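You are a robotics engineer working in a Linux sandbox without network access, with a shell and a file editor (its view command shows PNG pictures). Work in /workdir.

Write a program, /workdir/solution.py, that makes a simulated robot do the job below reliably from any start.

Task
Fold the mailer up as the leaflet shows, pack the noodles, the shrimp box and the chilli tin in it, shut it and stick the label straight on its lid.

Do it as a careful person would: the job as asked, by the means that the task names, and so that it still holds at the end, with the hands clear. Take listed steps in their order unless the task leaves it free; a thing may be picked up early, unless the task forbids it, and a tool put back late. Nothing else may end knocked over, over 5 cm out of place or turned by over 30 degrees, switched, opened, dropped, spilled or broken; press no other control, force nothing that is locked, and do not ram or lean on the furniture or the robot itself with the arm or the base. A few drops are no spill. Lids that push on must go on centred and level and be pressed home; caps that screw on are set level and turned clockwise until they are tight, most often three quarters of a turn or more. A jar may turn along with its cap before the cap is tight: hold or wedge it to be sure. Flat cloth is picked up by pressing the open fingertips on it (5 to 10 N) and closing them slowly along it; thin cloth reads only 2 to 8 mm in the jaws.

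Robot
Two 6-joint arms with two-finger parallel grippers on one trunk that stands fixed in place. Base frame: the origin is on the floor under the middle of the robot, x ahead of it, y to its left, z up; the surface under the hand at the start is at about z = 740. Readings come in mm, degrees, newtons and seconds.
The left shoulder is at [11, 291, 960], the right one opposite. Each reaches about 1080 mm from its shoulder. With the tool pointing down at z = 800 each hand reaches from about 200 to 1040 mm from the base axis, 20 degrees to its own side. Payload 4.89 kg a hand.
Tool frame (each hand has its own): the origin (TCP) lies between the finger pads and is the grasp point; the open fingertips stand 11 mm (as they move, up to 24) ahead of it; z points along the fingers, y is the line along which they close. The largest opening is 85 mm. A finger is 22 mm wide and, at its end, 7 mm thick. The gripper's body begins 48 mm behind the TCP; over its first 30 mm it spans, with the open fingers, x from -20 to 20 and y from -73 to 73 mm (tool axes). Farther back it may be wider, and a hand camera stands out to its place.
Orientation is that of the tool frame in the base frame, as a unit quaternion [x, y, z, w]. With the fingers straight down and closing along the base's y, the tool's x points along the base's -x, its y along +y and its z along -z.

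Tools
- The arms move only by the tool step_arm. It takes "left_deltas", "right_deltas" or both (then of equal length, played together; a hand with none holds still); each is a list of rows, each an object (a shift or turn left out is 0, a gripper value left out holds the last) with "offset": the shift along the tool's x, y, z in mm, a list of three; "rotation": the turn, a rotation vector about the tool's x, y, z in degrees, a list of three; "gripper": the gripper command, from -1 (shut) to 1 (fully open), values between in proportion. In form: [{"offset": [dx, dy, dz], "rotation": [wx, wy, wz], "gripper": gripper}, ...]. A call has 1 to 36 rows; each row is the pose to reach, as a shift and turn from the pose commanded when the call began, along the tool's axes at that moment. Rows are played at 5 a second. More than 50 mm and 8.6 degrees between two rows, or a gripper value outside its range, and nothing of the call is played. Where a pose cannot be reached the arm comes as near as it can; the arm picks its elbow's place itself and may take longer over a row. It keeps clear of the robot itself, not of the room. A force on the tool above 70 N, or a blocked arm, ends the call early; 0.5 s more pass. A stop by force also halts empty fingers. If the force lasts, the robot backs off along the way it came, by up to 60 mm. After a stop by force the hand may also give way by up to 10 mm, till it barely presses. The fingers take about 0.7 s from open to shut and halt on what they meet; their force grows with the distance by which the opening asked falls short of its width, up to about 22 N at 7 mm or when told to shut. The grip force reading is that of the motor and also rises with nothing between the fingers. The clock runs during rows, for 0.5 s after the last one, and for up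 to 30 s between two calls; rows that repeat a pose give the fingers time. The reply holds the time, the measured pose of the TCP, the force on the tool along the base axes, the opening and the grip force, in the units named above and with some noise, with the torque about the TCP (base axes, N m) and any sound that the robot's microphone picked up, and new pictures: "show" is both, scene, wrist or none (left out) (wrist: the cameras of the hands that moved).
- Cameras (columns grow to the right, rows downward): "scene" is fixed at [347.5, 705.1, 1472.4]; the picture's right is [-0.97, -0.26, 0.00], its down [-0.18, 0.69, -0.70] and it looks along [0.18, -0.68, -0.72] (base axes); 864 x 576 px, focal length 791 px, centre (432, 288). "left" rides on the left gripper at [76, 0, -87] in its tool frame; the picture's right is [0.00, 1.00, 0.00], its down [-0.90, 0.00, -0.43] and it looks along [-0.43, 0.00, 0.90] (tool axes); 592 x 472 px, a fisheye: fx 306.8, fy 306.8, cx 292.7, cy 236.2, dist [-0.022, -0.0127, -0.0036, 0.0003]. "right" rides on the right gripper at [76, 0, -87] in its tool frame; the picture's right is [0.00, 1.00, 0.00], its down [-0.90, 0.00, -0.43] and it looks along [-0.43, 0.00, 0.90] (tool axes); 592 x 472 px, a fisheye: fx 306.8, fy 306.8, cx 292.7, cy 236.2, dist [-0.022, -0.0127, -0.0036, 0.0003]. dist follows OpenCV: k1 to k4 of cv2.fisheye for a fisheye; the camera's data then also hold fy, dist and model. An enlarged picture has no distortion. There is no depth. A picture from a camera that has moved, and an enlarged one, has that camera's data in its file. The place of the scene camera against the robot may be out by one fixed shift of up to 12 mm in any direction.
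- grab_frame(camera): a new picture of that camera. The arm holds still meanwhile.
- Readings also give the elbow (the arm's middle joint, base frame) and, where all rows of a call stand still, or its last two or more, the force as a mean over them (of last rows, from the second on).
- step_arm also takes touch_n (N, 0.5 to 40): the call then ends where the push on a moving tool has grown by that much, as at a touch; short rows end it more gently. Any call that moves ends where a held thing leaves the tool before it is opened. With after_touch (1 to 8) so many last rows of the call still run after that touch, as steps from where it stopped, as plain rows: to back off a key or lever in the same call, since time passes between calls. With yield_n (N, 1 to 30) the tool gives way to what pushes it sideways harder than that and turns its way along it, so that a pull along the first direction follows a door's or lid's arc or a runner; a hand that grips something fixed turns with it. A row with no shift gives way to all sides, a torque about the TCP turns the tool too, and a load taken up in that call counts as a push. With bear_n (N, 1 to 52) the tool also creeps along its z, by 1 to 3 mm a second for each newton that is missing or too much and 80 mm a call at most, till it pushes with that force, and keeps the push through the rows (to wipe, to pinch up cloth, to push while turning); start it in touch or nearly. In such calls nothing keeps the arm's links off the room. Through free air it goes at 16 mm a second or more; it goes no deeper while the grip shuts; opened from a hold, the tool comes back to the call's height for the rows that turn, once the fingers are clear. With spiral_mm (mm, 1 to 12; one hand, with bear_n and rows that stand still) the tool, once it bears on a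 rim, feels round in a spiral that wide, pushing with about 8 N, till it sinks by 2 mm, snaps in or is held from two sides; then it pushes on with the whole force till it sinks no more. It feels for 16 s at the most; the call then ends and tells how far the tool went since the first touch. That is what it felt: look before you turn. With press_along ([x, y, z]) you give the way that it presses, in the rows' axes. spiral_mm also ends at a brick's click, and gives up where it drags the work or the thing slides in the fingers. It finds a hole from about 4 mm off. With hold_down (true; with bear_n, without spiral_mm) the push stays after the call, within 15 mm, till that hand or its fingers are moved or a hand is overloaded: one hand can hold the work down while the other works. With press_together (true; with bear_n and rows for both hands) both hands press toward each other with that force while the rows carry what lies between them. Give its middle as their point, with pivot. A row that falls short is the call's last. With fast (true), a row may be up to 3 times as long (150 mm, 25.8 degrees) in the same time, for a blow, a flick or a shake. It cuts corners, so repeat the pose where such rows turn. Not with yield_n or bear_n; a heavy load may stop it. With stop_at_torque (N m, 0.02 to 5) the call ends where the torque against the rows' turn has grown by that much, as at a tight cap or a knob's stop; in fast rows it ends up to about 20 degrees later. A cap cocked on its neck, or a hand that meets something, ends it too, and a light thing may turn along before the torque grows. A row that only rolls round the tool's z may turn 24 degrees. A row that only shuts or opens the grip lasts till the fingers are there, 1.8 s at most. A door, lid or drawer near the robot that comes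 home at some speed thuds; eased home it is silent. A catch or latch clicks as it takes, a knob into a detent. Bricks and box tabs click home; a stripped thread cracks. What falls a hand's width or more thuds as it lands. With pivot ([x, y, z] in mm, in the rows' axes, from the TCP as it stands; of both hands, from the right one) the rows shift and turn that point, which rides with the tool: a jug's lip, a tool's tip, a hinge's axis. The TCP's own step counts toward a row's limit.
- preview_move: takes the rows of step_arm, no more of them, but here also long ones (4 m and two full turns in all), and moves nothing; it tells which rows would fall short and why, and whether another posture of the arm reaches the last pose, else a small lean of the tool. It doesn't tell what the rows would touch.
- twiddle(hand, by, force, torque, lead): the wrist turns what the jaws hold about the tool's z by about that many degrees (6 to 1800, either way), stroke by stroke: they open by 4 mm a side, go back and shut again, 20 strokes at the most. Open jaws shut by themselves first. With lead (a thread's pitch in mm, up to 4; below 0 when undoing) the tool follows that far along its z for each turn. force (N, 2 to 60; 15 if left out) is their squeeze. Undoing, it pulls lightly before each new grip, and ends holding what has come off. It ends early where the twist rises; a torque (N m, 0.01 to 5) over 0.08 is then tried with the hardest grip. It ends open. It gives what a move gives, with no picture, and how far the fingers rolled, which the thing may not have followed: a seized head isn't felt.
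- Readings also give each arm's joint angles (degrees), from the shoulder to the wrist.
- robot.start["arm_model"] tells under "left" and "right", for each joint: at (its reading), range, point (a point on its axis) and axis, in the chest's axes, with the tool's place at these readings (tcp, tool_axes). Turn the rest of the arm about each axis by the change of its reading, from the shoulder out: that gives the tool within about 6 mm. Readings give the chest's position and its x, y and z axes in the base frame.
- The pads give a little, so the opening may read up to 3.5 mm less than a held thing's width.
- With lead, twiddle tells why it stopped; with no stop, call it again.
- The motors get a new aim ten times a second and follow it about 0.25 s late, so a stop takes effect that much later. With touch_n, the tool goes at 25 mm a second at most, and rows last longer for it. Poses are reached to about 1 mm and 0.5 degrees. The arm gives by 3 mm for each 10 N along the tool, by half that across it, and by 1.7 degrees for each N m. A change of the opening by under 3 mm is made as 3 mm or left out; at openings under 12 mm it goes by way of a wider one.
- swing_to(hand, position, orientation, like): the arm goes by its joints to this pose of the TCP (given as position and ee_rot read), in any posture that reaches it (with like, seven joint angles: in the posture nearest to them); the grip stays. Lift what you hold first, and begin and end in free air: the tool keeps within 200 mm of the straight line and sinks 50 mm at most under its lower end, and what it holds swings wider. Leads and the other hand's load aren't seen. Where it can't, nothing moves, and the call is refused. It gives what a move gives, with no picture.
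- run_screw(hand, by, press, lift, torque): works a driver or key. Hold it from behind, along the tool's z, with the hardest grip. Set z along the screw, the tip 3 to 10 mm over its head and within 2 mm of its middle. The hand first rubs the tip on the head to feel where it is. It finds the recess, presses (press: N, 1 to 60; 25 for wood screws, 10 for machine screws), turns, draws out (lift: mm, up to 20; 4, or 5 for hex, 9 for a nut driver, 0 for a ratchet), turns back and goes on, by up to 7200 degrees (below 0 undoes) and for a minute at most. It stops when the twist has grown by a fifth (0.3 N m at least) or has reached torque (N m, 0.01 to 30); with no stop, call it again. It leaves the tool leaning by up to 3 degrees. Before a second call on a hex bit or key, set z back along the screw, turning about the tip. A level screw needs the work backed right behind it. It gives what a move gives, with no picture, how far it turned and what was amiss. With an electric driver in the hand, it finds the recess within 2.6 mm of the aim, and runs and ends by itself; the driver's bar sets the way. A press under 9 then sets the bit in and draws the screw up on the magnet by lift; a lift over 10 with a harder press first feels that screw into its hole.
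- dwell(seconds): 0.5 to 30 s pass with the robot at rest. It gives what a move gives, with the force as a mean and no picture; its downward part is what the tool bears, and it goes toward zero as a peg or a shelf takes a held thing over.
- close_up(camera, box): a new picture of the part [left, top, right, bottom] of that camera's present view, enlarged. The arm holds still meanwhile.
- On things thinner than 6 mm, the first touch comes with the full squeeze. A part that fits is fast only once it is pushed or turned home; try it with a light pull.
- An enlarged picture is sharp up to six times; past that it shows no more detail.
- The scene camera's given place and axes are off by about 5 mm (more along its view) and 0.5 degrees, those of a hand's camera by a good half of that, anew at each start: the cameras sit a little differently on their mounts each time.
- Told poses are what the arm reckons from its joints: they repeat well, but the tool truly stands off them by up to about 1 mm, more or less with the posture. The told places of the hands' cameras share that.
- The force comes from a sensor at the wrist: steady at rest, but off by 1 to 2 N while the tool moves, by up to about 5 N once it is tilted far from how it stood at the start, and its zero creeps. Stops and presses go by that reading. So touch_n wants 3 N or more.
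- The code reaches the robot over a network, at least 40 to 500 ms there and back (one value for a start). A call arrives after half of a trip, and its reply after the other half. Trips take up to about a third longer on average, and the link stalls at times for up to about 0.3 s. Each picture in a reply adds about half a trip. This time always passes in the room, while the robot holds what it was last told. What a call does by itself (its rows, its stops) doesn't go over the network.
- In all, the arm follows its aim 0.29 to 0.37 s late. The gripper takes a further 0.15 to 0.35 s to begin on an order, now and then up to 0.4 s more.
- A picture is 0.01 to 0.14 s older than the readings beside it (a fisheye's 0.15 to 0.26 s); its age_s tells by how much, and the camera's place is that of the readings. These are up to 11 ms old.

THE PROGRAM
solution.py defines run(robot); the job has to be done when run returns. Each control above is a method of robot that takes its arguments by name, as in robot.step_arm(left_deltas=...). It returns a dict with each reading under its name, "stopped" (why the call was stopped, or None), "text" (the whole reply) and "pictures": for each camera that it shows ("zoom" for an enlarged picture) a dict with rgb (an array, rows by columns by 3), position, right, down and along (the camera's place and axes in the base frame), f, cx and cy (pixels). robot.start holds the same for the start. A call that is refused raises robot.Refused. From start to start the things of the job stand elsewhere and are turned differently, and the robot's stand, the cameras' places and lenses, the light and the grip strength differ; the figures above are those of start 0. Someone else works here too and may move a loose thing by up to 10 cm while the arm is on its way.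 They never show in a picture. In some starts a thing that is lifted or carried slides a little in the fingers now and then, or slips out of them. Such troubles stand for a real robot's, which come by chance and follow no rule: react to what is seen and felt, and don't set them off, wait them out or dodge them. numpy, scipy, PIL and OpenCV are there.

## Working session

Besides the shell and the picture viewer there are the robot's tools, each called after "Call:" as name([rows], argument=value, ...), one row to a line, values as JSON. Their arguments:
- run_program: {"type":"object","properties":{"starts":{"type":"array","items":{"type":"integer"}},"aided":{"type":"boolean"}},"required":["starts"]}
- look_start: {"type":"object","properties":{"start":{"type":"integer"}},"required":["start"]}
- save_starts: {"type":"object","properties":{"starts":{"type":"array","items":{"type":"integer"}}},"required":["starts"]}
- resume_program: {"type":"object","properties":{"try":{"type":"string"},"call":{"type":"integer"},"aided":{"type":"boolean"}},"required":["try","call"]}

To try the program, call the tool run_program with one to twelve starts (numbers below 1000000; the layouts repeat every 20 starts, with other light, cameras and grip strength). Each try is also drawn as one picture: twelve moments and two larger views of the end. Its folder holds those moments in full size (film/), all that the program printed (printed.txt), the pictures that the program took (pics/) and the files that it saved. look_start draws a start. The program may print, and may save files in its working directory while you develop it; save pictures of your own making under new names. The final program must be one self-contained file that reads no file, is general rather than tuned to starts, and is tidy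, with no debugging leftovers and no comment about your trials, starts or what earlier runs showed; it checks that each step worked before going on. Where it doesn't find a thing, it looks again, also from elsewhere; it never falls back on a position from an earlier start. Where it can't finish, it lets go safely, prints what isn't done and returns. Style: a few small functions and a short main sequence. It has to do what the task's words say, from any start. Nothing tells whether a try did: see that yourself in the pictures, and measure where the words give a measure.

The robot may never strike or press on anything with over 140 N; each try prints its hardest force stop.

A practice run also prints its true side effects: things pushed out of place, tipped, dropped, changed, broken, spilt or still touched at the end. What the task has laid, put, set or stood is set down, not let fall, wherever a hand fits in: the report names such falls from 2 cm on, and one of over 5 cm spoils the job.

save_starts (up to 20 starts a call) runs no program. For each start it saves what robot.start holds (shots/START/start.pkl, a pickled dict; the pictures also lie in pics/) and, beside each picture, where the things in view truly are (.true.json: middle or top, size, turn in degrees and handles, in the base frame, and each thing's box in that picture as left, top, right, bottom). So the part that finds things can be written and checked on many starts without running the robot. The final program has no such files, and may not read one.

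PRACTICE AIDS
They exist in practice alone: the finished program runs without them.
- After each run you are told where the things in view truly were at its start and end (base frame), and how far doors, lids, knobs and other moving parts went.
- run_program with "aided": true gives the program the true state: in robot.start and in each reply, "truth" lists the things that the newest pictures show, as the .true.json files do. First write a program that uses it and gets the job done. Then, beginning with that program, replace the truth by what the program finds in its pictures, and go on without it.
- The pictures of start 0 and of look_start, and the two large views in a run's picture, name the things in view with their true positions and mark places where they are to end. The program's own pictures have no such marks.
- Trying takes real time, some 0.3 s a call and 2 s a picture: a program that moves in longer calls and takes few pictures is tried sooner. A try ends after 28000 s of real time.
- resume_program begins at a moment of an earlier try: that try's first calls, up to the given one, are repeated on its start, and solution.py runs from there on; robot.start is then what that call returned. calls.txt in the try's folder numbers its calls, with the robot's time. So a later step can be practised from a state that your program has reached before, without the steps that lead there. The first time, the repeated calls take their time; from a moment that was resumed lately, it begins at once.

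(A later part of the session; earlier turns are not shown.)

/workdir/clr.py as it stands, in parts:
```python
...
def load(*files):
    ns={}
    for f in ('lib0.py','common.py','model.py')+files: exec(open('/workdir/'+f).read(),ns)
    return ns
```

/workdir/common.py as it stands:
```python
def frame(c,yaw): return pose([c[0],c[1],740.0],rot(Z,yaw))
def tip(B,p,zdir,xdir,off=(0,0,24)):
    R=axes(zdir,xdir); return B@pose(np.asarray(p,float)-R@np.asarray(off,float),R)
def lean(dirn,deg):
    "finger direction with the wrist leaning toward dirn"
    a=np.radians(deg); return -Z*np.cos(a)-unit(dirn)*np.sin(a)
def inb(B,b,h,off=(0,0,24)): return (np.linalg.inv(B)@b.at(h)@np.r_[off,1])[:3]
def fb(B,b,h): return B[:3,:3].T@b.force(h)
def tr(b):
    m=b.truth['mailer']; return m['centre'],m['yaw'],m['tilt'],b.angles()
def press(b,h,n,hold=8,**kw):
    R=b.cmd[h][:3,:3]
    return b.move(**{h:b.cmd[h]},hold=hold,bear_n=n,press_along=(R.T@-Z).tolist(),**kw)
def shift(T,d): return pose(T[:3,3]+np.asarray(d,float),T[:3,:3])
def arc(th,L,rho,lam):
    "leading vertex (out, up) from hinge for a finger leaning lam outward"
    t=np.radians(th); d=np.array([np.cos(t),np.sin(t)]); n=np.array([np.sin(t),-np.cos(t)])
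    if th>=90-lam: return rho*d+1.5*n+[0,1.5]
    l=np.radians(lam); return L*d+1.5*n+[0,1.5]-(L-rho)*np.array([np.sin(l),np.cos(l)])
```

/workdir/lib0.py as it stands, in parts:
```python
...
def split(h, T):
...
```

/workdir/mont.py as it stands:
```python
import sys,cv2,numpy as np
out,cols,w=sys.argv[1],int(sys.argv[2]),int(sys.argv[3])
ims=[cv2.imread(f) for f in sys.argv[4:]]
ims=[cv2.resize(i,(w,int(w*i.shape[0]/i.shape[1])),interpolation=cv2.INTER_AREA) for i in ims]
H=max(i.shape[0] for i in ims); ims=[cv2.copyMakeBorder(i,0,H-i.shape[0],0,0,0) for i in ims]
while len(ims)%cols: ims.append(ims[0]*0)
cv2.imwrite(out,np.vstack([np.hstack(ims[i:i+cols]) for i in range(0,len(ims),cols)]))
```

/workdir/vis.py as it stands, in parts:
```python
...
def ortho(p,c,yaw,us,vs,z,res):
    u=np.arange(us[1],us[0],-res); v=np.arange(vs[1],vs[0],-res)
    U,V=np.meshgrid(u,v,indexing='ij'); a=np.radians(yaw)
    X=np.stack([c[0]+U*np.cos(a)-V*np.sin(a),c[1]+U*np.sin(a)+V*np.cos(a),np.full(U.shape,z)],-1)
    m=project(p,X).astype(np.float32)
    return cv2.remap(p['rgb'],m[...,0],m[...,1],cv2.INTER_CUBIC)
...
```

View /workdir/tmp/m.png

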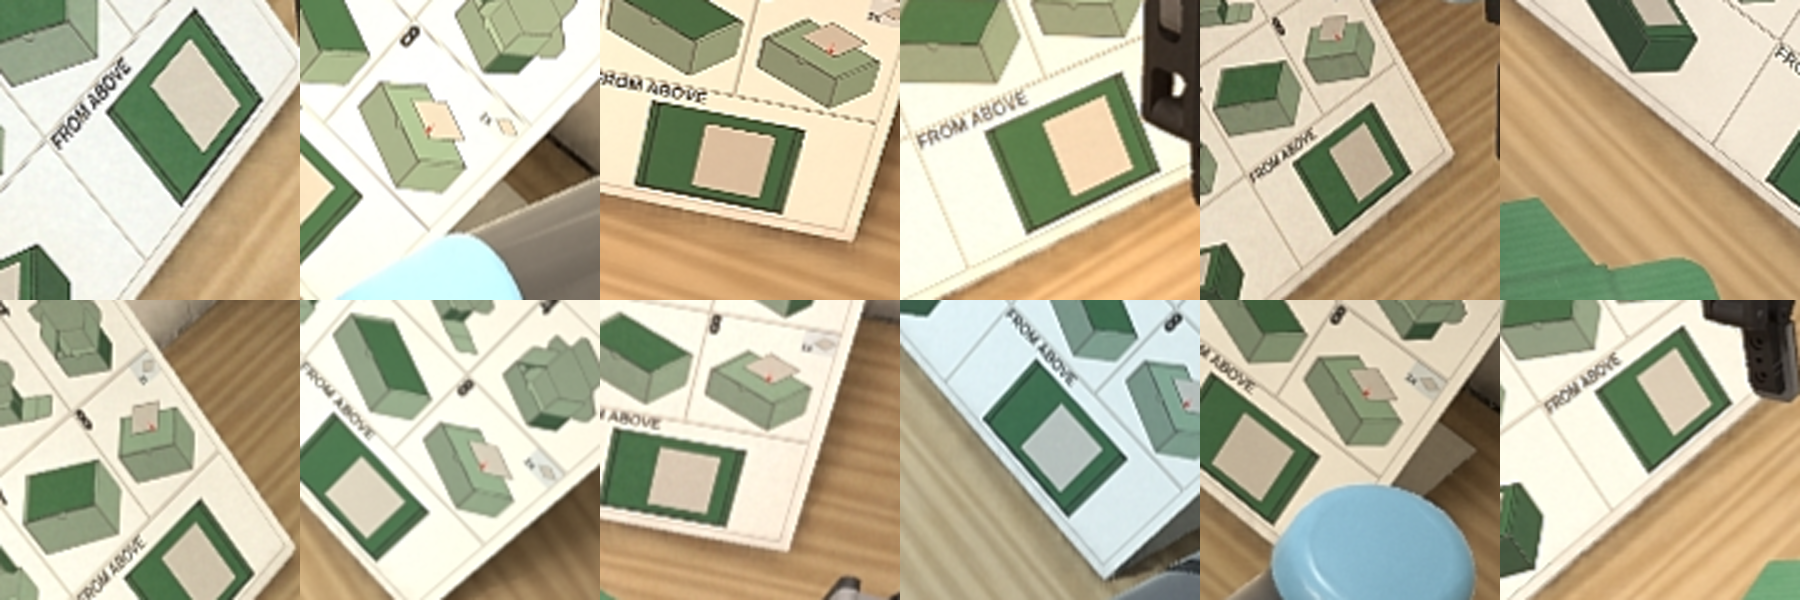

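```bash
cd /workdir && python3 - <<'EOF'
import json,pickle,numpy as np,glob
for k in range(20):
    T={}
    for f in glob.glob(f'shots/{k}/pics/*.true.json'):
        for t in json.load(open(f))['things']: T[t['name']]=t
    s=pickle.load(open(f'shots/{k}/start.pkl','rb'))
    g=lambda n:(f"{T[n]['centre'][0]:.0f},{T[n]['centre'][1]:.0f},{T[n]['centre'][2]:.0f} {T[n]['yaw']+90:.0f}" if n in T else '-')
    print(k,'M',g('mailer'),'| L',g('label'),'| Bd',g('goods board'),'| N',g('noodles'),'| S',g('shrimp box'),'| C',g('chilli tin'),'| hands',np.round(s['left_position']),np.round(s['right_position']))
print(s.keys()); print(T['noodles']['size'],T['mailer']['size'])
EOF
for r in 005 006 007 008 009 010 011 012 013 014 015 016; do echo "== $r"; grep -i -m3 -E "slid|drag|box|mailer" runs/${r}_start0/printed.txt | cut -c1-200; done; cat clr.py kin.py
```

```text
0 M 443,-2,741 -3 | L 519,289,815 33 | Bd 480,-373,745 5 | N 568,-365,758 7 | S 480,-368,758 2 | C 393,-381,758 5 | hands [657.  52. 979.] [ 605. -399. 1022.]
1 M 505,11,741 20 | L 640,369,815 -15 | Bd 612,-346,745 24 | N 692,-310,758 26 | S 610,-341,758 21 | C 532,-382,758 24 | hands [ 563.  195. 1047.] [ 694. -402. 1022.]
2 M 464,38,741 21 | L 588,420,815 7 | Bd 559,-339,745 21 | N 641,-308,758 23 | S 557,-335,758 18 | C 477,-370,758 21 | hands [ 545.  129. 1081.] [ 667. -317. 1028.]
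3 M 552,-32,741 28 | L 631,338,815 -34 | Bd 589,-380,745 1 | N 677,-379,758 3 | S 588,-375,758 -2 | C 501,-381,758 1 | hands [ 637.  128. 1039.] [ 639. -446.  983.]
4 M 413,53,741 -6 | L 548,434,815 32 | Bd 468,-287,745 -6 | N 556,-296,758 -4 | S 469,-282,758 -9 | C 381,-277,758 -6 | hands [ 617.  181. 1001.] [ 692. -368. 1016.]
5 M 508,64,741 -37 | L 571,423,815 -16 | Bd 503,-300,745 -1 | N 591,-301,758 1 | S 503,-295,758 -4 | C 415,-299,758 -1 | hands [ 634.  175. 1044.] [ 704. -398.  978.]
6 M 609,79,741 29 | L 587,400,815 -19 | Bd 556,-336,745 8 | N 643,-324,758 10 | S 555,-331,758 5 | C 469,-349,758 8 | hands [ 535.  168. 1063.] [ 610. -331. 1036.]
7 M 502,59,741 22 | L 620,395,815 -6 | Bd 595,-328,745 9 | N 682,-315,758 11 | S 594,-323,758 6 | C 508,-342,758 9 | hands [ 594.  133. 1045.] [ 538. -322. 1025.]
8 M 440,51,741 -26 | L 532,468,815 -1 | Bd 468,-292,745 -5 | N 556,-299,758 -3 | S 469,-287,758 -8 | C 381,-285,758 -5 | hands [ 545.  134. 1025.] [ 560. -283. 1077.]
9 M 489,-84,741 12 | L 582,297,815 17 | Bd 621,-429,745 11 | N 708,-412,758 13 | S 620,-424,758 8 | C 535,-446,758 11 | hands [ 561.    9. 1080.] [ 486. -342. 1017.]
10 M 409,30,741 -15 | L 517,367,815 -31 | Bd 495,-353,745 13 | N 581,-333,758 15 | S 494,-348,758 10 | C 410,-373,758 13 | hands [621. 106. 981.] [ 575. -361. 1052.]
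11 M 585,96,741 -1 | L 664,494,815 -20 | Bd 659,-299,745 3 | N 747,-294,758 5 | S 659,-294,758 0 | C 572,-304,758 3 | hands [552. 225. 992.] [ 695. -303. 1008.]
12 M 568,31,741 25 | L 636,401,815 19 | Bd 666,-350,745 -9 | N 752,-364,758 -7 | S 666,-345,758 -12 | C 579,-336,758 -9 | hands [ 544.  136. 1037.] [ 588. -353. 1069.]
13 M 614,-86,741 -13 | L 725,303,815 -4 | Bd 666,-403,745 23 | N 747,-368,758 25 | S 664,-398,758 20 | C 586,-438,758 23 | hands [ 641.   86. 1008.] [ 509. -460.  990.]
14 M 453,35,741 11 | L 548,468,815 -13 | Bd 557,-295,745 1 | N 645,-292,758 3 | S 557,-290,758 -2 | C 469,-297,758 1 | hands [ 546.  132. 1051.] [ 670. -393.  979.]
15 M 442,99,741 11 | L 586,450,815 12 | Bd 561,-270,745 2 | N 648,-266,758 4 | S 560,-265,758 -1 | C 473,-273,758 2 | hands [667. 232. 983.] [ 528. -190. 1064.]
16 M 559,68,741 -30 | L 574,434,815 -7 | Bd 554,-281,745 0 | N 642,-281,758 2 | S 554,-276,758 -3 | C 466,-280,758 0 | hands [ 563.  211. 1054.] [ 564. -225. 1051.]
17 M 415,64,741 -1 | L 458,400,815 -1 | Bd - | N 382,-327,758 178 | S 469,-339,758 173 | C 558,-341,758 176 | hands [ 635.  215. 1005.] [ 696. -403. 1049.]
18 M 462,116,741 -24 | L 481,462,815 22 | Bd 479,-302,745 24 | N 560,-267,758 26 | S 477,-298,758 21 | C 399,-338,758 24 | hands [ 508.  236. 1082.] [ 527. -193. 1061.]
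19 M 529,116,741 3 | L 615,493,815 -21 | Bd 616,-282,745 16 | N 700,-257,758 18 | S 614,-277,758 13 | C 531,-306,758 16 | hands [591. 280. 989.] [ 664. -331. 1009.]
dict_keys(['stopped', 'text', 't', 'left_position', 'left_ee_rot', 'left_contact_force', 'left_torque', 'left_grip_width', 'left_grasp_force', 'left_joint angles', 'left_elbow', 'right_position', 'right_ee_rot', 'right_contact_force', 'right_torque', 'right_grip_width', 'right_grasp_force', 'right_joint angles', 'right_elbow', 'chest position', 'chest axes', 'pictures', 'arm_model'])
[120.0, 50.0, 17.0] [196.0, 123.0, 3.0]
== 005
== 006
== 007
== 008
== 009
== 010
== 011
== 012
== 013
== 014
== 015
box [411.7  -3.7] -2.7 tilt 0 {}
box [410.7   1.8] 0.1 tilt 1 {'back wall': 0.7, 'left back ear': 0.6, 'front wall': -2.0, 'left front ear': 0.9}
== 016
box [405.6  -3.4] -2.5 tilt 0 {}
box [410.4  -4. ] -1.9 tilt 0 {'back wall': 2.7, 'front wall': 86.7, 'left outer wall': 0.6, 'left front ear': -17.2, 'right outer wall': 0.6, 'right front ear': -17.2}
"offline clearance: gripper point cloud against panels"
import numpy as np
def boxpts(x,y,z,d=5):
    g=[np.linspace(a,b,max(2,int(abs(b-a)/d)+2)) for a,b in (x,y,z)]
    P=np.stack(np.meshgrid(*g,indexing='ij'),-1); m=np.zeros(P.shape[:3],bool); m[[0,-1]]=m[:,[0,-1]]=m[:,:,[0,-1]]=True
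    return P[m]
def hand(g=0):
    tz=np.interp(g,[0,20,40,60,85],[24,24,23,19,11]); parts={}
    two=lambda P:np.vstack([P,P*[1,-1,1]])
    parts['tip']=two(np.vstack([boxpts((-11,11),(g/2,g/2+6.5),(tz-37,tz),3),boxpts((-7,7),(g/2+6.5,g/2+12.5),(tz-37,tz-6),3)]))
    L=[]
    for z in np.arange(tz-37,-100,-4):
        yo=np.interp(-z,[37-tz,46-tz,62,80,100],[g/2+14,g/2+28,62+g*.13,58,38]); yi=np.interp(-z,[37-tz,48],[g/2,0]); xw=np.interp(-z,[37-tz,46-tz,78,100],[11,20,20,37])
        L.append(boxpts((-xw,xw),(yi,yo),(z,z+.1)))
    parts['link']=two(np.vstack(L))
    a=np.linspace(0,2*np.pi,36)
    parts['body']=np.vstack([np.c_[r*np.cos(a),r*np.sin(a),np.full(36,z)] for z in range(-100,-300,-8) for r in [38 if z>-170 else 58]])
    parts['cam']=np.vstack([boxpts((62,98),(-21,21),(-116,-82)),boxpts((30,70),(-12,12),(-140,-110))])
    parts['box']=boxpts((-56,-32),(-20,20),(-122,-82))
    return parts
def seg(P,poly):
    A=np.array(poly,float); B=np.roll(A,-1,0); d=B-A
    t=np.clip(((P[:,None]-A)*d).sum(-1)/(d*d).sum(-1),0,1)
    D=np.linalg.norm(P[:,None]-A-t[...,None]*d,axis=-1).min(1)
    inside=(((A[:,1]>P[:,None,1])!=(B[:,1]>P[:,None,1]))&(P[:,None,0]<d[:,0]*(P[:,None,1]-A[:,1])/(d[:,1]+1e-12)+A[:,0])).sum(1)%2==1
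    return np.where(inside,0,D)
def check(ns,T,angles,g=0,lim=8,skip=(),other=None):
    out=[]
    for pn,P in hand(g).items():
        W=ns['apply'](T,P)
        if W[:,2].min()<lim+3 : out.append((pn,'floor',round(W[:,2].min(),0)))
        for n in ns['PANELS']:
            if n=='base' or (pn=='tip' and n in skip): continue
            Q=ns['apply'](np.linalg.inv(ns['placed'](n,angles)),W); Q=Q[np.abs(Q[:,2])<lim+2]
            if len(Q):
                d=np.hypot(seg(Q[:,:2],ns['PANELS'][n][3]),Q[:,2]).min()-1.5
                if d<lim: out.append((pn,n,round(d,0)))
        if other is not None:
            from scipy.spatial import cKDTree
            d=cKDTree(ns['apply'](other[0],np.vstack(list(hand(other[1]).values())))).query(W)[0].min()
            if d<30: out.append((pn,'OTHER',round(d,0)))
    return ' '.join(f'{a}/{b}:{int(c)}' for a,b,c in out)
def load(*files):
    ns={}
    for f in ('lib0.py','common.py','model.py')+files: exec(open('/workdir/'+f).read(),ns)
    return ns
import pickle, numpy as np
from scipy.spatial.transform import Rotation as Rot
M=pickle.load(open('/workdir/shots/0/start.pkl','rb'))['arm_model']
IDX=[0,1,3,4,5,6]
def fk(h,q,full=False):
    m=M[h]; T=np.eye(4); pts=[]; axs=[]
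    for i,a in zip(IDX,q):
        ax=np.array(m['axis'][i]); ax=ax/np.linalg.norm(ax); p=np.array(m['point'][i])+[0,0,960]
        pts.append(T[:3,:3]@p+T[:3,3]); axs.append(T[:3,:3]@ax)
        R=Rot.from_rotvec(ax*np.radians(a-m['at'][i])).as_matrix(); D=np.eye(4); D[:3,:3]=R; D[:3,3]=p-R@p; T=T@D
    E=np.eye(4); E[:3,:3]=np.array(m['tool_axes']).T; E[:3,3]=np.array(m['tcp'])+[0,0,960]
    return (T@E,np.array(pts),np.array(axs)) if full else T@E
def ik(h,T,q=None):
    q=np.array([M[h]['at'][i] for i in IDX],float) if q is None else np.array(q,float)
    for it in range(200):
        E,P,A=fk(h,q,True)
        e=np.r_[(T[:3,3]-E[:3,3])/200,Rot.from_matrix(T[:3,:3]@E[:3,:3].T).as_rotvec()]
        if np.linalg.norm(e)<1e-4: break
        J=np.vstack([np.cross(A,E[:3,3]-P).T/200,A.T])
        d=np.degrees(np.linalg.solve(J.T@J+1e-3*np.eye(6),J.T@e)); q+=d*min(1,15/np.abs(d).max())
    q[5]=(q[5]+180)%360-180
    return q,np.linalg.norm(e)
def ok(h,q):
    r=np.array([M[h]['range'][i] for i in IDX]); return np.minimum(q-r[:,0],r[:,1]-q).min()
```

```bash
cd /workdir && python3 mont.py tmp/m.png 5 390 $(for i in 0 1 5 9 13 15 17 19 3 11; do echo shots/$i/pics/000_left.png shots/$i/pics/000_right.png; done); cat shots/5/pics/000_left.json; python3 -c "
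import pickle
s=pickle.load(open('shots/5/start.pkl','rb')); print({k:(v if k!='rgb' else v.shape) for k,v in s['pictures']['left'].items()})"; nproc; free -g | head -2
```

```text
{"position": [557.4, 174.3, 1130.2], "right": [-0.0004, 1.0, 0.0031], "down": [0.9028, -0.0009, 0.4302], "along": [0.4302, 0.003, -0.9028], "f": 306.8, "cx": 292.7, "cy": 236.2, "fy": 306.8, "dist": [-0.022, -0.0127, -0.0036, 0.0003], "model": "fisheye", "age_s": 0.229}{'position': array([ 557.4,  174.3, 1130.2]), 'right': array([-4.0e-04,  1.0e+00,  3.1e-03]), 'down': array([ 9.028e-01, -9.000e-04,  4.302e-01]), 'along': array([ 0.4302,  0.003 , -0.9028]), 'f': 306.8, 'cx': 292.7, 'cy': 236.2, 'fy': 306.8, 'dist': array([-0.022 , -0.0127, -0.0036,  0.0003]), 'model': 'fisheye', 'age_s': 0.229, 'rgb': (472, 592, 3)}
2
               total        used        free      shared  buff/cache   available
Mem:               3           0           3           0           0           3
```

View /workdir/tmp/m.png

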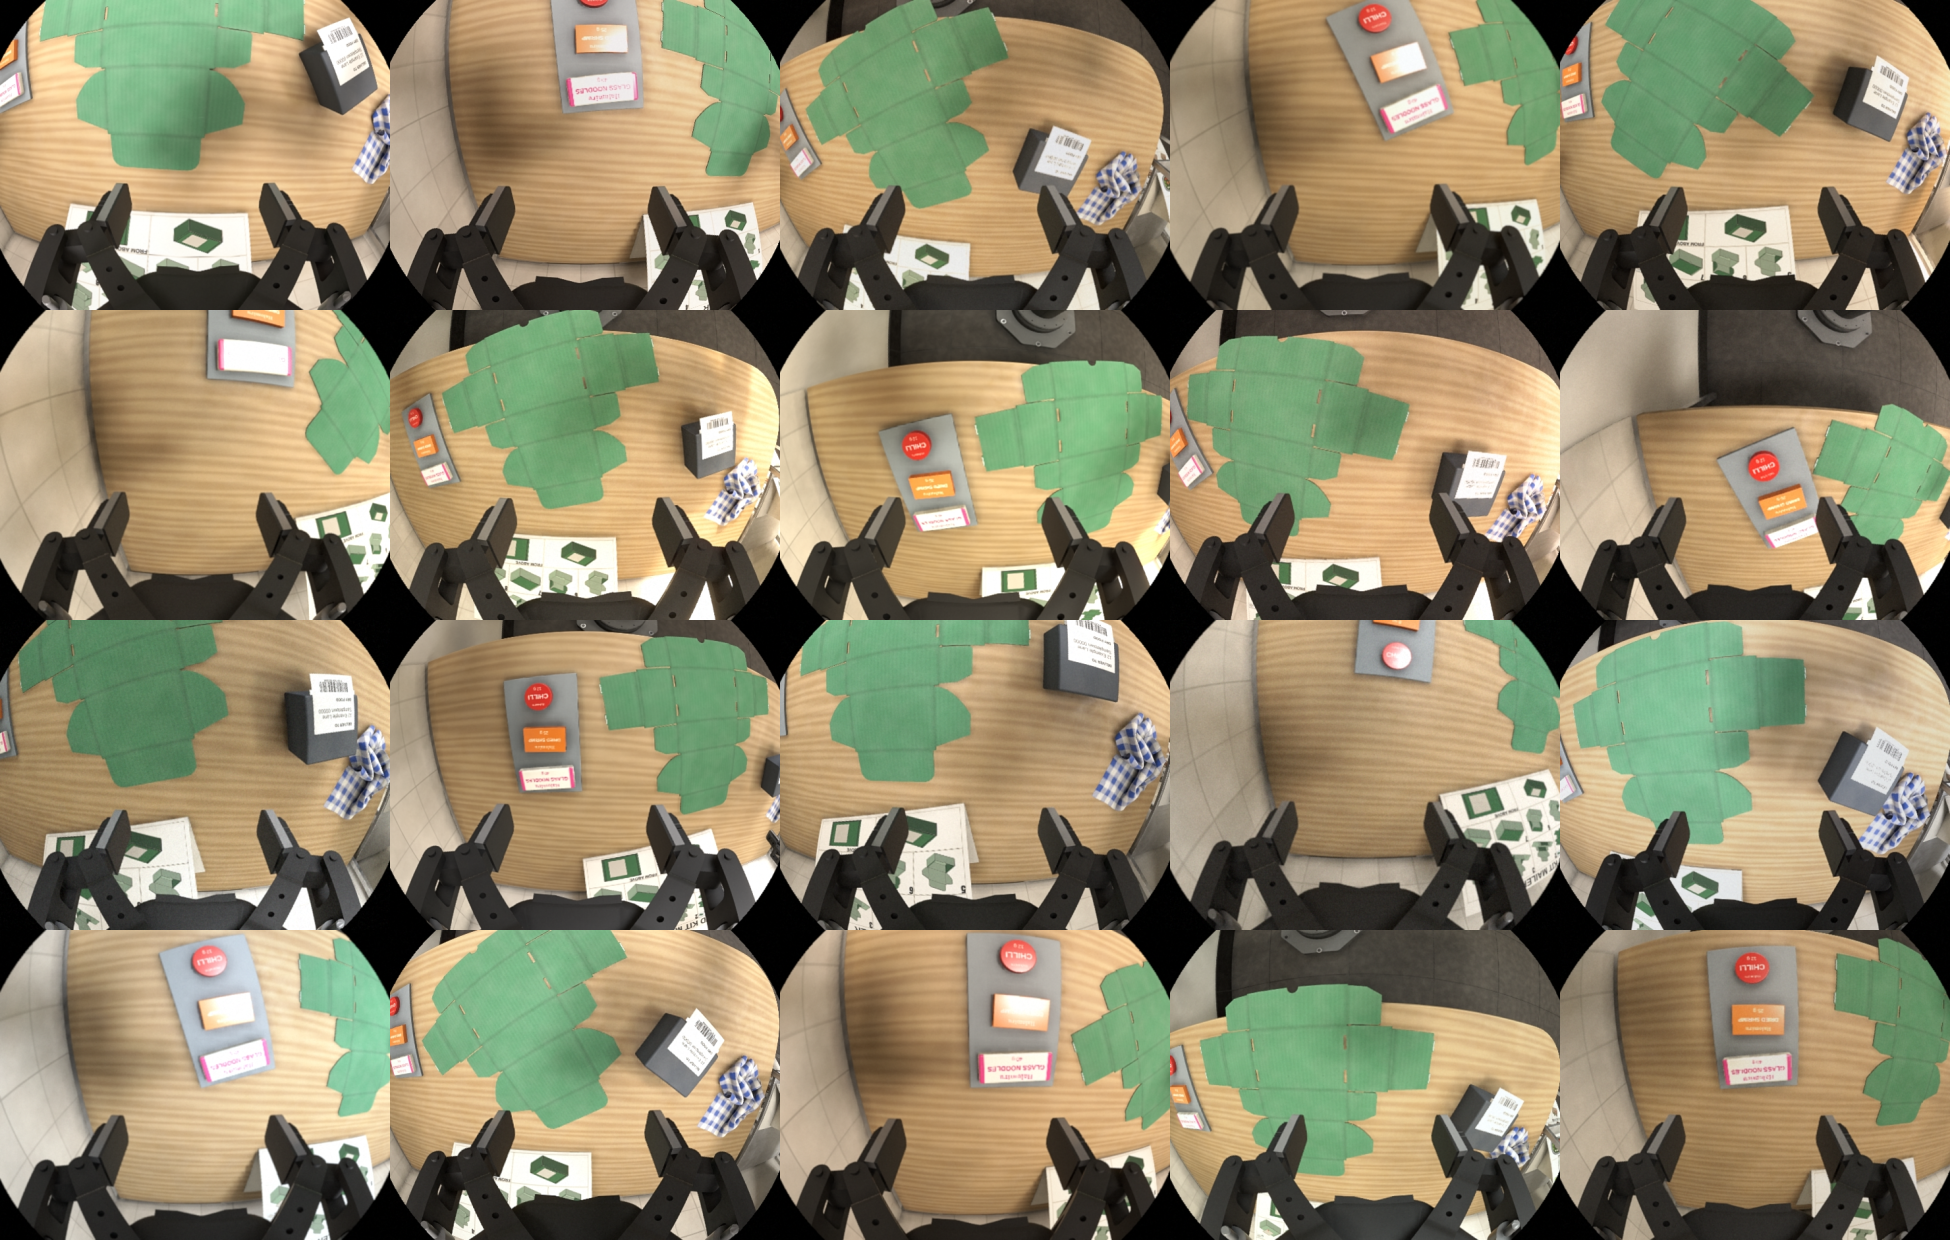

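```bash
cd /workdir && cat > tmp/o.py <<'EOF'
import sys; sys.path.insert(0,'/workdir')
import vis,clr,cv2,numpy as np,json
ns=clr.load()
p=vis.load('shots/11/pics/000_left.png')
T={t['name']:t for t in json.load(open('shots/11/pics/000_left.true.json'))['things']}
m=T['mailer']; print(m)
us,vs,res=(-150,340),(-270,270),.4
im=vis.ortho(p,m['centre'],m['yaw']+90,us,vs,743,res)
for n,(par,at,out,pts) in ns['PANELS'].items():
    q=np.array([[(vs[1]-v)/res,(us[1]-u)/res] for u,v in pts]); cv2.polylines(im,[np.int32(q*8)],True,(255,0,255),1,cv2.LINE_AA,3)
cv2.imwrite('tmp/m.png',im[:,:,::-1])
EOF
python3 tmp/o.py; ls runs/0{01,02,03,04}_start0/pics | head -50
```

```text
{'name': 'mailer', 'centre': [585.0, 96.0, 741.0], 'size': [196.0, 123.0, 3.0], 'yaw': -91.0, 'tilt': 0, 'foot_top_z': [740.0, 743.0], 'box': [114, 142, 273, 246]}
runs/002_start0/pics:
000_left.json
000_left.png
000_right.json
000_right.png
000_scene.json
000_scene.png
003_right.json
003_right.png
004_zoom.json
004_zoom.png
005_zoom.json
005_zoom.png
006_zoom.json
006_zoom.png
008_zoom.json
008_zoom.png
009_zoom.json
009_zoom.png
010_scene.json
010_scene.png

runs/003_start0/pics:
000_left.json
000_left.png
000_right.json
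000_right.png
000_scene.json
000_scene.png
003_right.json
003_right.png
004_zoom.json
004_zoom.png
005_zoom.json
005_zoom.png
009_right.json
009_right.png
010_zoom.json
010_zoom.png
014_right.json
014_right.png
015_zoom.json
015_zoom.png
019_right.json
019_right.png
020_zoom.json
020_zoom.png
023_right.json
023_right.png
024_zoom.jsonls: cannot access 'runs/001_start0/pics': No such file or directory
```

View /workdir/tmp/m.png

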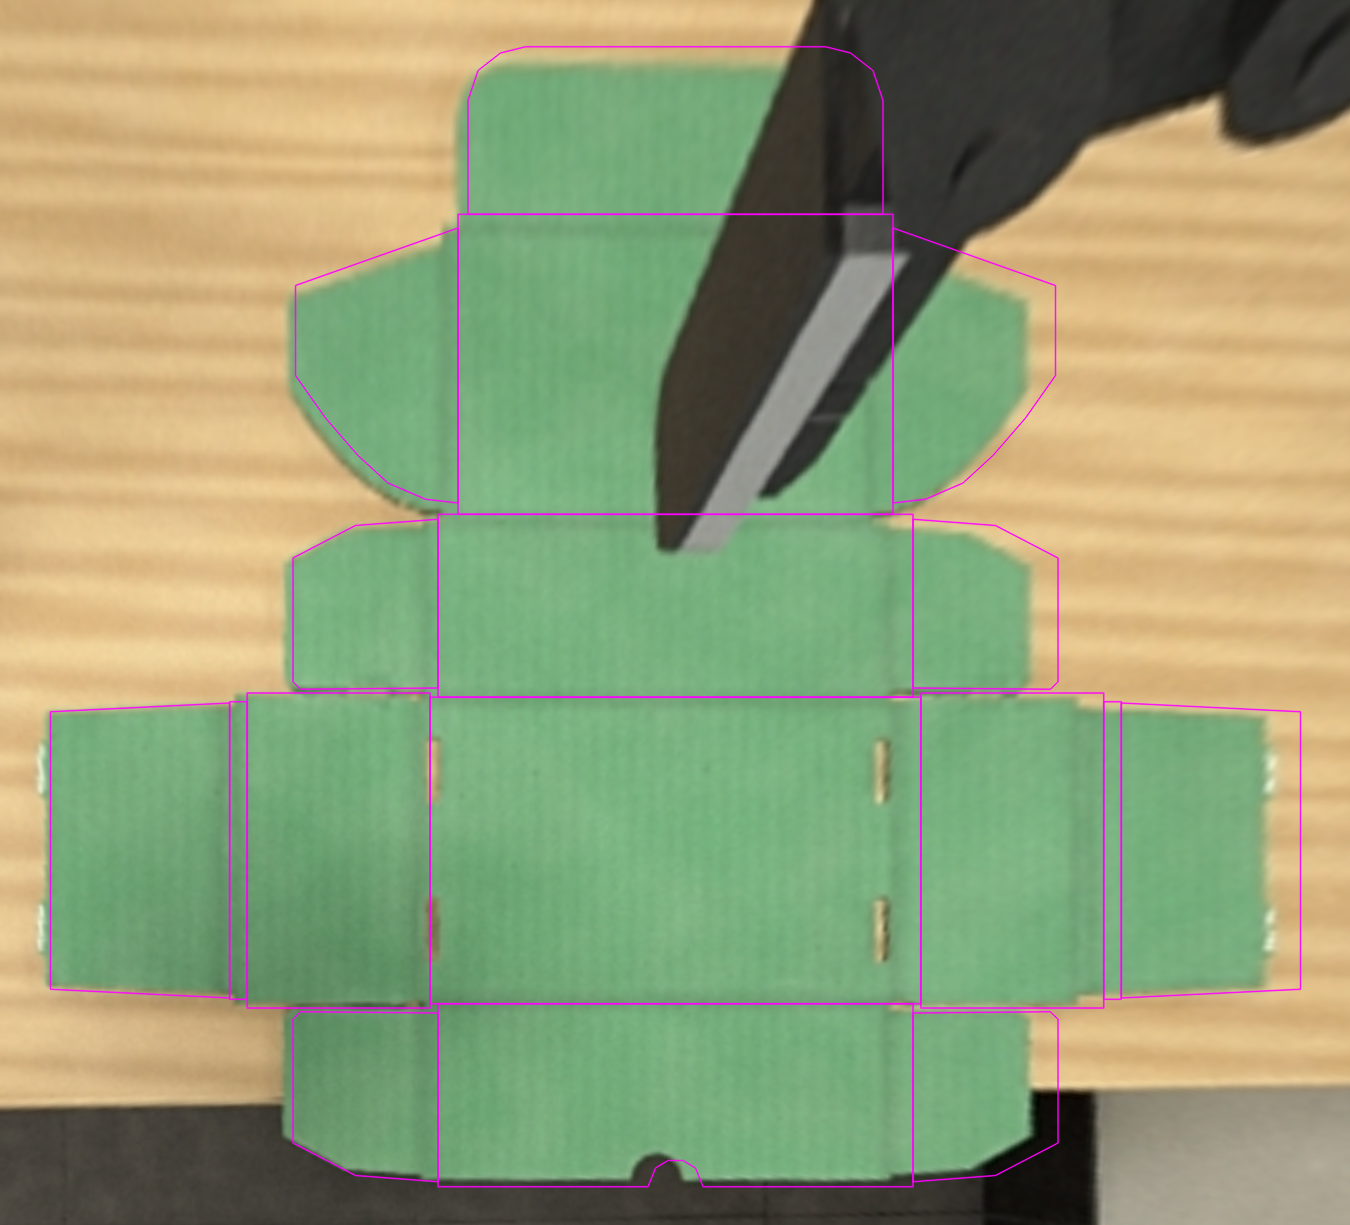

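```bash
mkdir -p /workdir/src && cd /workdir/src && cat > a_geometry.py <<'EOF'
"""Fold a mailer, pack three goods in it, shut it and label it.

Lengths are in mm and angles in degrees. The mailer's own frame lies on the table under the
middle of its base, with u toward the lid, v to the left and h up.
"""
import cv2
import numpy as np
from scipy.optimize import least_squares
from scipy.spatial.transform import Rotation

X, Y, Z = np.eye(3)
LEFT, RIGHT = 1, -1
NAME = {LEFT: 'left', RIGHT: 'right'}
TABLE = 740.0


class Failed(Exception):
    """A step did not work."""


# ---------------------------------------------------------------- geometry

def unit(v):
    v = np.asarray(v, float)
    return v / np.linalg.norm(v)


def spin(vector):
    """The rotation matrix of a rotation vector in degrees."""
    return cv2.Rodrigues(np.radians(np.asarray(vector, float)))[0]


def spin_of(R):
    return Rotation.from_matrix(R).as_rotvec(degrees=True)


def pose(p=(0, 0, 0), R=np.eye(3)):
    T = np.eye(4)
    T[:3, :3], T[:3, 3] = R, p
    return T


def level(x, y, z, yaw):
    return pose((x, y, z), spin(yaw * Z))


def yaw_of(T):
    return np.degrees(np.arctan2(T[1, 0], T[0, 0]))


def inverse(T):
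    return pose(-T[:3, 3] @ T[:3, :3], T[:3, :3].T)


def apply(T, points):
    return np.asarray(points, float) @ T[:3, :3].T + T[:3, 3]


def shift(T, d):
    return pose(T[:3, 3] + d, T[:3, :3])


def back(T, d):
    """A hand's pose drawn back along its fingers."""
    return shift(T, -d * T[:3, 2])


def about(point, vector):
    R = spin(vector)
    return pose(point - R @ point, R)


def blend(A, B, s):
    turn = spin(s * spin_of(A[:3, :3].T @ B[:3, :3]))
    return pose(A[:3, 3] + s * (B[:3, 3] - A[:3, 3]), A[:3, :3] @ turn)


def gap(A, B):
    """Distance and angle between two poses."""
    return np.linalg.norm(A[:3, 3] - B[:3, 3]), np.linalg.norm(spin_of(A[:3, :3].T @ B[:3, :3]))


def pointing(fingers, camera):
    """A hand's orientation from the way of its fingers and the side that its camera is on."""
    z = unit(fingers)
    x = unit(camera - z * (camera @ z))
    return np.column_stack([x, np.cross(z, x), z])


def tilted(du, dv, camera):
    """A hand that points down, its wrist leaning by these angles toward u and v."""
    return pointing([-np.tan(np.radians(du)), -np.tan(np.radians(dv)), -1], camera)


def finger_reach(opening):
    return np.interp(opening, [20, 40, 60, 85], [24, 23, 19, 11])


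def tips_at(point, R, opening=0):
    """The pose of a hand whose fingertips are centred on a point."""
    return pose(np.asarray(point, float) - finger_reach(opening) * R[:, 2], R)


EOF
cat > b_mailer.py <<'EOF'
# ---------------------------------------------------------------- the mailer

def mirrored(points):
    return points + [(u, -v) for u, v in reversed(points)]


def cut_blank():
    """Each panel's parent, a point of its crease, the way out from there, and its outline."""
    panels = {
        'base': (None, (0, 0), (1, 0), mirrored([(-61.3, 98.2), (61.3, 98.2)])),
        'front wall': ('base', (-61.3, 0), (-1, 0),
                       mirrored([(-61.3, 95), (-134.5, 95), (-134.5, 11), (-127, 8), (-124, 3)])),
        'back wall': ('base', (61.3, 0), (1, 0), mirrored([(61.3, 95), (134.5, 95)])),
        'lid': ('back wall', (134.5, 0), (1, 0), mirrored([(134.5, 87), (254.5, 87)])),
        'flap': ('lid', (254.5, 0), (1, 0),
                 mirrored([(254.5, 83), (300, 83), (312, 79), (319, 70), (321.5, 60)])),
    }
    ear = [(65, 95), (64.5, 150), (67.5, 153), (117, 153), (130, 128), (132.5, 95)]
    wing = [(139, 87), (140.5, 100), (147, 115), (158, 127), (173, 140), (190, 152), (226, 152), (249, 87)]
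    for s, side in NAME.items():
        for name, parent, v, outline in (
                ('front ear', 'front wall', 95, [(-u, v) for u, v in ear]),
                ('back ear', 'back wall', 95, ear),
                ('wing', 'lid', 87, wing),
                ('outer wall', 'base', 98.2, [(-63, 98.2), (-63, 171.3), (63, 171.3), (63, 98.2)]),
                ('wall top', f'{side} outer wall', 171.3,
                 [(-59.5, 171.3), (-59.5, 178.3), (59.5, 178.3), (59.5, 171.3)]),
                ('inner wall', f'{side} wall top', 178.3,
                 [(-59, 178.3), (-55.5, 250), (55.5, 250), (59, 178.3)])):
            panels[f'{side} {name}'] = (parent, (0, s * v), (0, s), [(u, s * v) for u, v in outline])
    return panels


PANELS = cut_blank()


def placed(name, folds):
    """Carries a panel from the flat blank, with z = 0 in mid card, to the mailer's frame."""
    parent, crease, out, _ = PANELS[name]
    if parent is None:
        return pose(1.5 * Z)
    axis = np.array([out[1], -out[0], 0])
    return placed(parent, folds) @ about(np.array([*crease, 0]), folds.get(name, 0) * axis)


def frame_of(state):
    return level(state['x'], state['y'], TABLE, state['yaw'])


def rim_of(outline, pitch=5):
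    """Points along an outline and, for each, the way out of it."""
    corners = np.array(outline, float)
    sense = np.sign(cv2.contourArea(np.float32(corners), oriented=True))
    points, outward = [], []
    for a, b in zip(corners, np.roll(corners, -1, 0)):
        n = max(1, round(np.linalg.norm(b - a) / pitch))
        points += [[*(a + (b - a) * (i + 0.5) / n), 0] for i in range(n)]
        outward += [sense * np.cross(unit([*(b - a), 0]), Z)] * n
    return np.array(points), np.array(outward)


RIMS = {name: rim_of(panel[3]) for name, panel in PANELS.items()}


EOF
cat > c_sight.py <<'EOF'
# ---------------------------------------------------------------- seeing

class View:
    """A picture from a hand's camera. The camera's own errors are read from the state."""

    def __init__(self, side, picture):
        self.side, self.lens, self.rgb = side, picture, picture['rgb']
        axes = np.column_stack([picture[k] for k in ('right', 'down', 'along')])
        self.told = pose(picture['position'], axes)
        r, g, b = cv2.split(cv2.GaussianBlur(np.float32(self.rgb), (0, 0), 0.7))
        self.tint = g - r
        self.green = (g - np.maximum(r, b)) / (g + 10) > 0.1
        self.wood = (r > 1.06 * g) & (g > 1.12 * b) & (r > 60)

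    def camera(self, state):
        error = [state.get((self.side, i), 0) for i in range(7)]
        return self.told @ pose(error[:3], spin(error[3:6])), 1 + error[6] / 100

    def project(self, state, points):
        T, zoom = self.camera(state)
        p, lens = apply(inverse(T), points), self.lens
        radius = np.hypot(p[..., 0], p[..., 1]) + 1e-9
        angle = np.minimum(np.arctan2(radius, p[..., 2]), 1.35)
        scale = zoom * angle * np.polyval([*lens['dist'][::-1], 1], angle ** 2) / radius
        return p[..., :2] * scale[..., None] * [lens['f'], lens['fy']] + [lens['cx'], lens['cy']]


def sample(image, pixels):
    pixels = np.float32(pixels)
    return cv2.remap(np.float32(image), pixels[..., 0], pixels[..., 1], cv2.INTER_LINEAR)


def posed(state):
    B = frame_of(state)
    return {name: B @ placed(name, state) for name in PANELS}


def silhouette(view, state):
    mask = np.zeros(view.green.shape, np.uint8)
    for name, T in posed(state).items():
        outline = view.project(state, apply(T, RIMS[name][0]))
        cv2.fillPoly(mask, [np.int32(np.round(outline * 16))], 1, shift=4)
    return mask


def edge_matches(view, state, span):
    """Pairs points on the model's silhouette with the nearest edge of green card on the table."""
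    covered, eye, matches = silhouette(view, state), view.camera(state)[0][:3, 3], []
    steps = np.arange(-span - 3, span + 3.1, 0.5)
    for name, T in posed(state).items():
        rim, outward = RIMS[name]
        rim = rim + 1.5 * np.sign(apply(inverse(T), eye)[2]) * Z
        at, beyond, along = (view.project(state, apply(T, rim + d)) for d in (0, outward, np.cross(outward, Z)))
        normal = (along - at) @ [[0, 1], [-1, 0]]
        normal *= np.sign(np.sum(normal * (beyond - at), 1))[:, None] / np.linalg.norm(normal, axis=1)[:, None]
        lines = at[:, None] + steps[:, None] * normal[:, None]
        free = sample(covered, at[:, None] + [[2], [4]] * normal[:, None]).max(1) < 0.5
        tint = sample(view.tint, lines)
        drop = tint[:, :-2] - tint[:, 2:]
        is_edge = (sample(view.green, lines)[:, :-10] > 0.5) & (sample(view.wood, lines)[:, 10:] > 0.5)
        is_edge &= (drop[:, 4:-4] >= drop[:, 3:-5]) & (drop[:, 4:-4] > drop[:, 5:-3])
        k = np.argmax(is_edge * drop[:, 4:-4] / (span + np.abs(steps[5:-5])), 1) + 4
        a, b, c = (drop[np.arange(len(k)), k + i] for i in (-1, 0, 1))
        offset = steps[k + 1] + 0.25 * (c - a) / np.maximum(2 * b - a - c, 1e-6)
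        keep = free & is_edge.any(1)
        if keep.any():
            matches.append((view, name, rim[keep], (at + offset[:, None] * normal)[keep], normal[keep]))
    return matches


def refine(views, state, spread, spans=(12, 6, 3, 2)):
    """Fits the named parts of the state, each within about its spread, to the card's edges."""
    keys, sigma = list(spread), np.array(list(spread.values()), float)
    start = np.array([state.get(k, 0) for k in keys], float)

    def state_at(x):
        return {**state, **dict(zip(keys, start + x * sigma))}

    def misses(x, matches):
        trial = state_at(x)
        panels = posed(trial)
        return np.concatenate([x * 0.7] + [
            np.sum((view.project(trial, apply(panels[name], rim)) - seen) * normal, 1)
            for view, name, rim, seen, normal in matches])

    x = np.zeros(len(keys))
    for span in spans:
        matches = [m for view in views for m in edge_matches(view, state_at(x), span)]
        x = least_squares(misses, x, args=(matches,), loss='cauchy', f_scale=span / 3,
                          diff_step=None, max_nfev=8).x
    return state_at(x), misses(x, matches)[len(keys):]
EOF
cd .. && cat > dev.py <<'EOF'
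import json,glob,numpy as np,cv2,vis,os
np.set_printoptions(precision=1,suppress=True,linewidth=220)
def load(*names):
    ns={}
    for f in sorted(glob.glob('/workdir/src/[a-y]_*.py')):
        if not names or os.path.basename(f)[0] in names: exec(compile(open(f).read(),f,'exec'),ns)
    return ns
def truth(k):
    T={}
    for f in glob.glob(f'/workdir/shots/{k}/pics/*.true.json'):
        for t in json.load(open(f))['things']: T[t['name']]=t
    return T
def draw(ns,view,state,scale=2):
    im=cv2.resize(view.rgb,None,fx=scale,fy=scale,interpolation=cv2.INTER_CUBIC)[:,:,::-1].copy()
    for n,T in ns['posed'](state).items():
        q=(view.project(state,ns['apply'](T,ns['RIMS'][n][0]))+.5)*scale-.5
        cv2.polylines(im,[np.int32(q*8)],True,(255,0,255),1,cv2.LINE_AA,3)
    return im
EOF
cat > tmp/t1.py <<'EOF'
import sys; sys.path.insert(0,'/workdir')
from dev import *
import time
ns=load(); globals().update(ns)
for k in range(20):
    T=truth(k); m=T['mailer']; st=dict(x=m['centre'][0],y=m['centre'][1],yaw=m['yaw']+90)
    v=View(1,vis.load(f'shots/{k}/pics/000_left.png'))
    t=time.time()
    out=[]
    for f in (0,1):
        sp={(1,i):[5,5,5,1,1,1,2][i] for i in range(6+f)}
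        s,r=refine([v],st,sp,(20,12,6,3,2)); out+=[np.array([s[k] for k in sp]),len(r),round(np.median(np.abs(r)),2)]
    print(k,*out,round(time.time()-t,1))
EOF
python3 tmp/t1.py
```

```text
0 [-0.2  2.  -5.3  0.1  0.3 -0.4] 251 0.27 [-0.   2.3 -5.9  0.1  0.2 -0.4  0.2] 252 0.26 0.4
1 [ 1.9  2.4  0.4 -0.2 -0.1  0.4] 337 0.23 [ 1.8  2.1  1.3 -0.2 -0.   0.4 -0.2] 338 0.24 0.4
2 [ 2.1  1.8  0.2 -0.1 -0.2  0.4] 333 0.2 [ 2.7  1.8 -2.5 -0.1 -0.2  0.4  0.5] 333 0.21 0.4
3 [ 2.7  5.8 -2.5 -0.2 -0.2  0.6] 322 0.2 [ 2.9  5.9 -3.3 -0.2 -0.2  0.6  0.2] 323 0.18 0.4
4 [-1.4  0.8 -4.3  0.2  0.3 -0.4] 248 0.19 [-1.7  0.5 -3.8  0.2  0.4 -0.4 -0.2] 249 0.19 0.4
5 [ 2.   2.3 -0.4  0.  -0.4  0.4] 308 0.22 [ 1.6  2.1  0.5 -0.  -0.3  0.4 -0.2] 307 0.2 0.4
6 [-1.4  0.4  6.7 -0.1  0.2  0.4] 385 0.15 [-0.8 -0.1  4.4 -0.1  0.2  0.4  0.5] 387 0.15 0.4
7 [ 2.   1.4  1.9 -0.3  0.1 -0.4] 312 0.18 [ 2.4  1.6  0.1 -0.3  0.1 -0.4  0.4] 312 0.18 0.4
8 [ 1.4 -4.1  4.  -0.2  0.   0.1] 322 0.21 [ 1.4 -4.1  4.  -0.2  0.   0.1  0. ] 322 0.21 0.4
9 [-0.1  0.6  3.6 -0.1 -0.1  0.5] 323 0.21 [-0.   0.7  3.1 -0.1 -0.1  0.5  0.1] 322 0.22 0.5
10 [ 3.5  0.9 -0.6  0.1 -0.   0. ] 246 0.25 [ 3.6  0.9 -0.7  0.1 -0.1  0.   0. ] 246 0.27 0.4
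11 [-2.7  0.4 -7.8 -0.  -0.2 -0.2] 287 0.2 [-2.8  0.5 -7.6  0.  -0.2 -0.2 -0. ] 286 0.2 0.4
12 [ 0.8  0.5 -4.8 -0.1  0.2 -0.4] 333 0.17 [ 1.   0.4 -5.8 -0.1  0.2 -0.4  0.2] 333 0.18 0.4
13 [ 1.   2.4  2.3 -0.2  0.3 -0.2] 351 0.2 [ 0.2  2.2  3.8 -0.2  0.4 -0.2 -0.4] 351 0.19 0.5
14 [ 2.5  0.2 -6.6 -0.1 -0.   0.1] 342 0.21 [ 2.3  0.2 -7.  -0.1 -0.   0.1  0.1] 343 0.2 0.4
15 [-2.2  0.6 -5.6  0.2  0.2  0.4] 245 0.27 [-2.   1.2 -6.   0.3  0.2  0.4  0.2] 244 0.27 0.4
16 [ 0.2 -1.5  2.5 -0.3  0.1  0.1] 352 0.17 [-0.  -1.5  2.3 -0.3  0.1  0.1 -0. ] 352 0.18 0.4
17 [ 0.7  2.2 -3.   0.6  0.1  0. ] 242 0.21 [ 0.4  2.2 -2.5  0.6  0.2  0.  -0.1] 243 0.24 0.4
18 [-0.9  3.7 -7.1  0.  -0.   0.1] 368 0.19 [-1.7  3.4 -4.8 -0.   0.1  0.1 -0.5] 368 0.17 0.4
19 [ 0.2 -2.4 -2.4  0.2 -0.1  0.2] 353 0.19 [-0.3 -2.5 -1.5  0.2  0.   0.2 -0.2] 354 0.17 0.4
```

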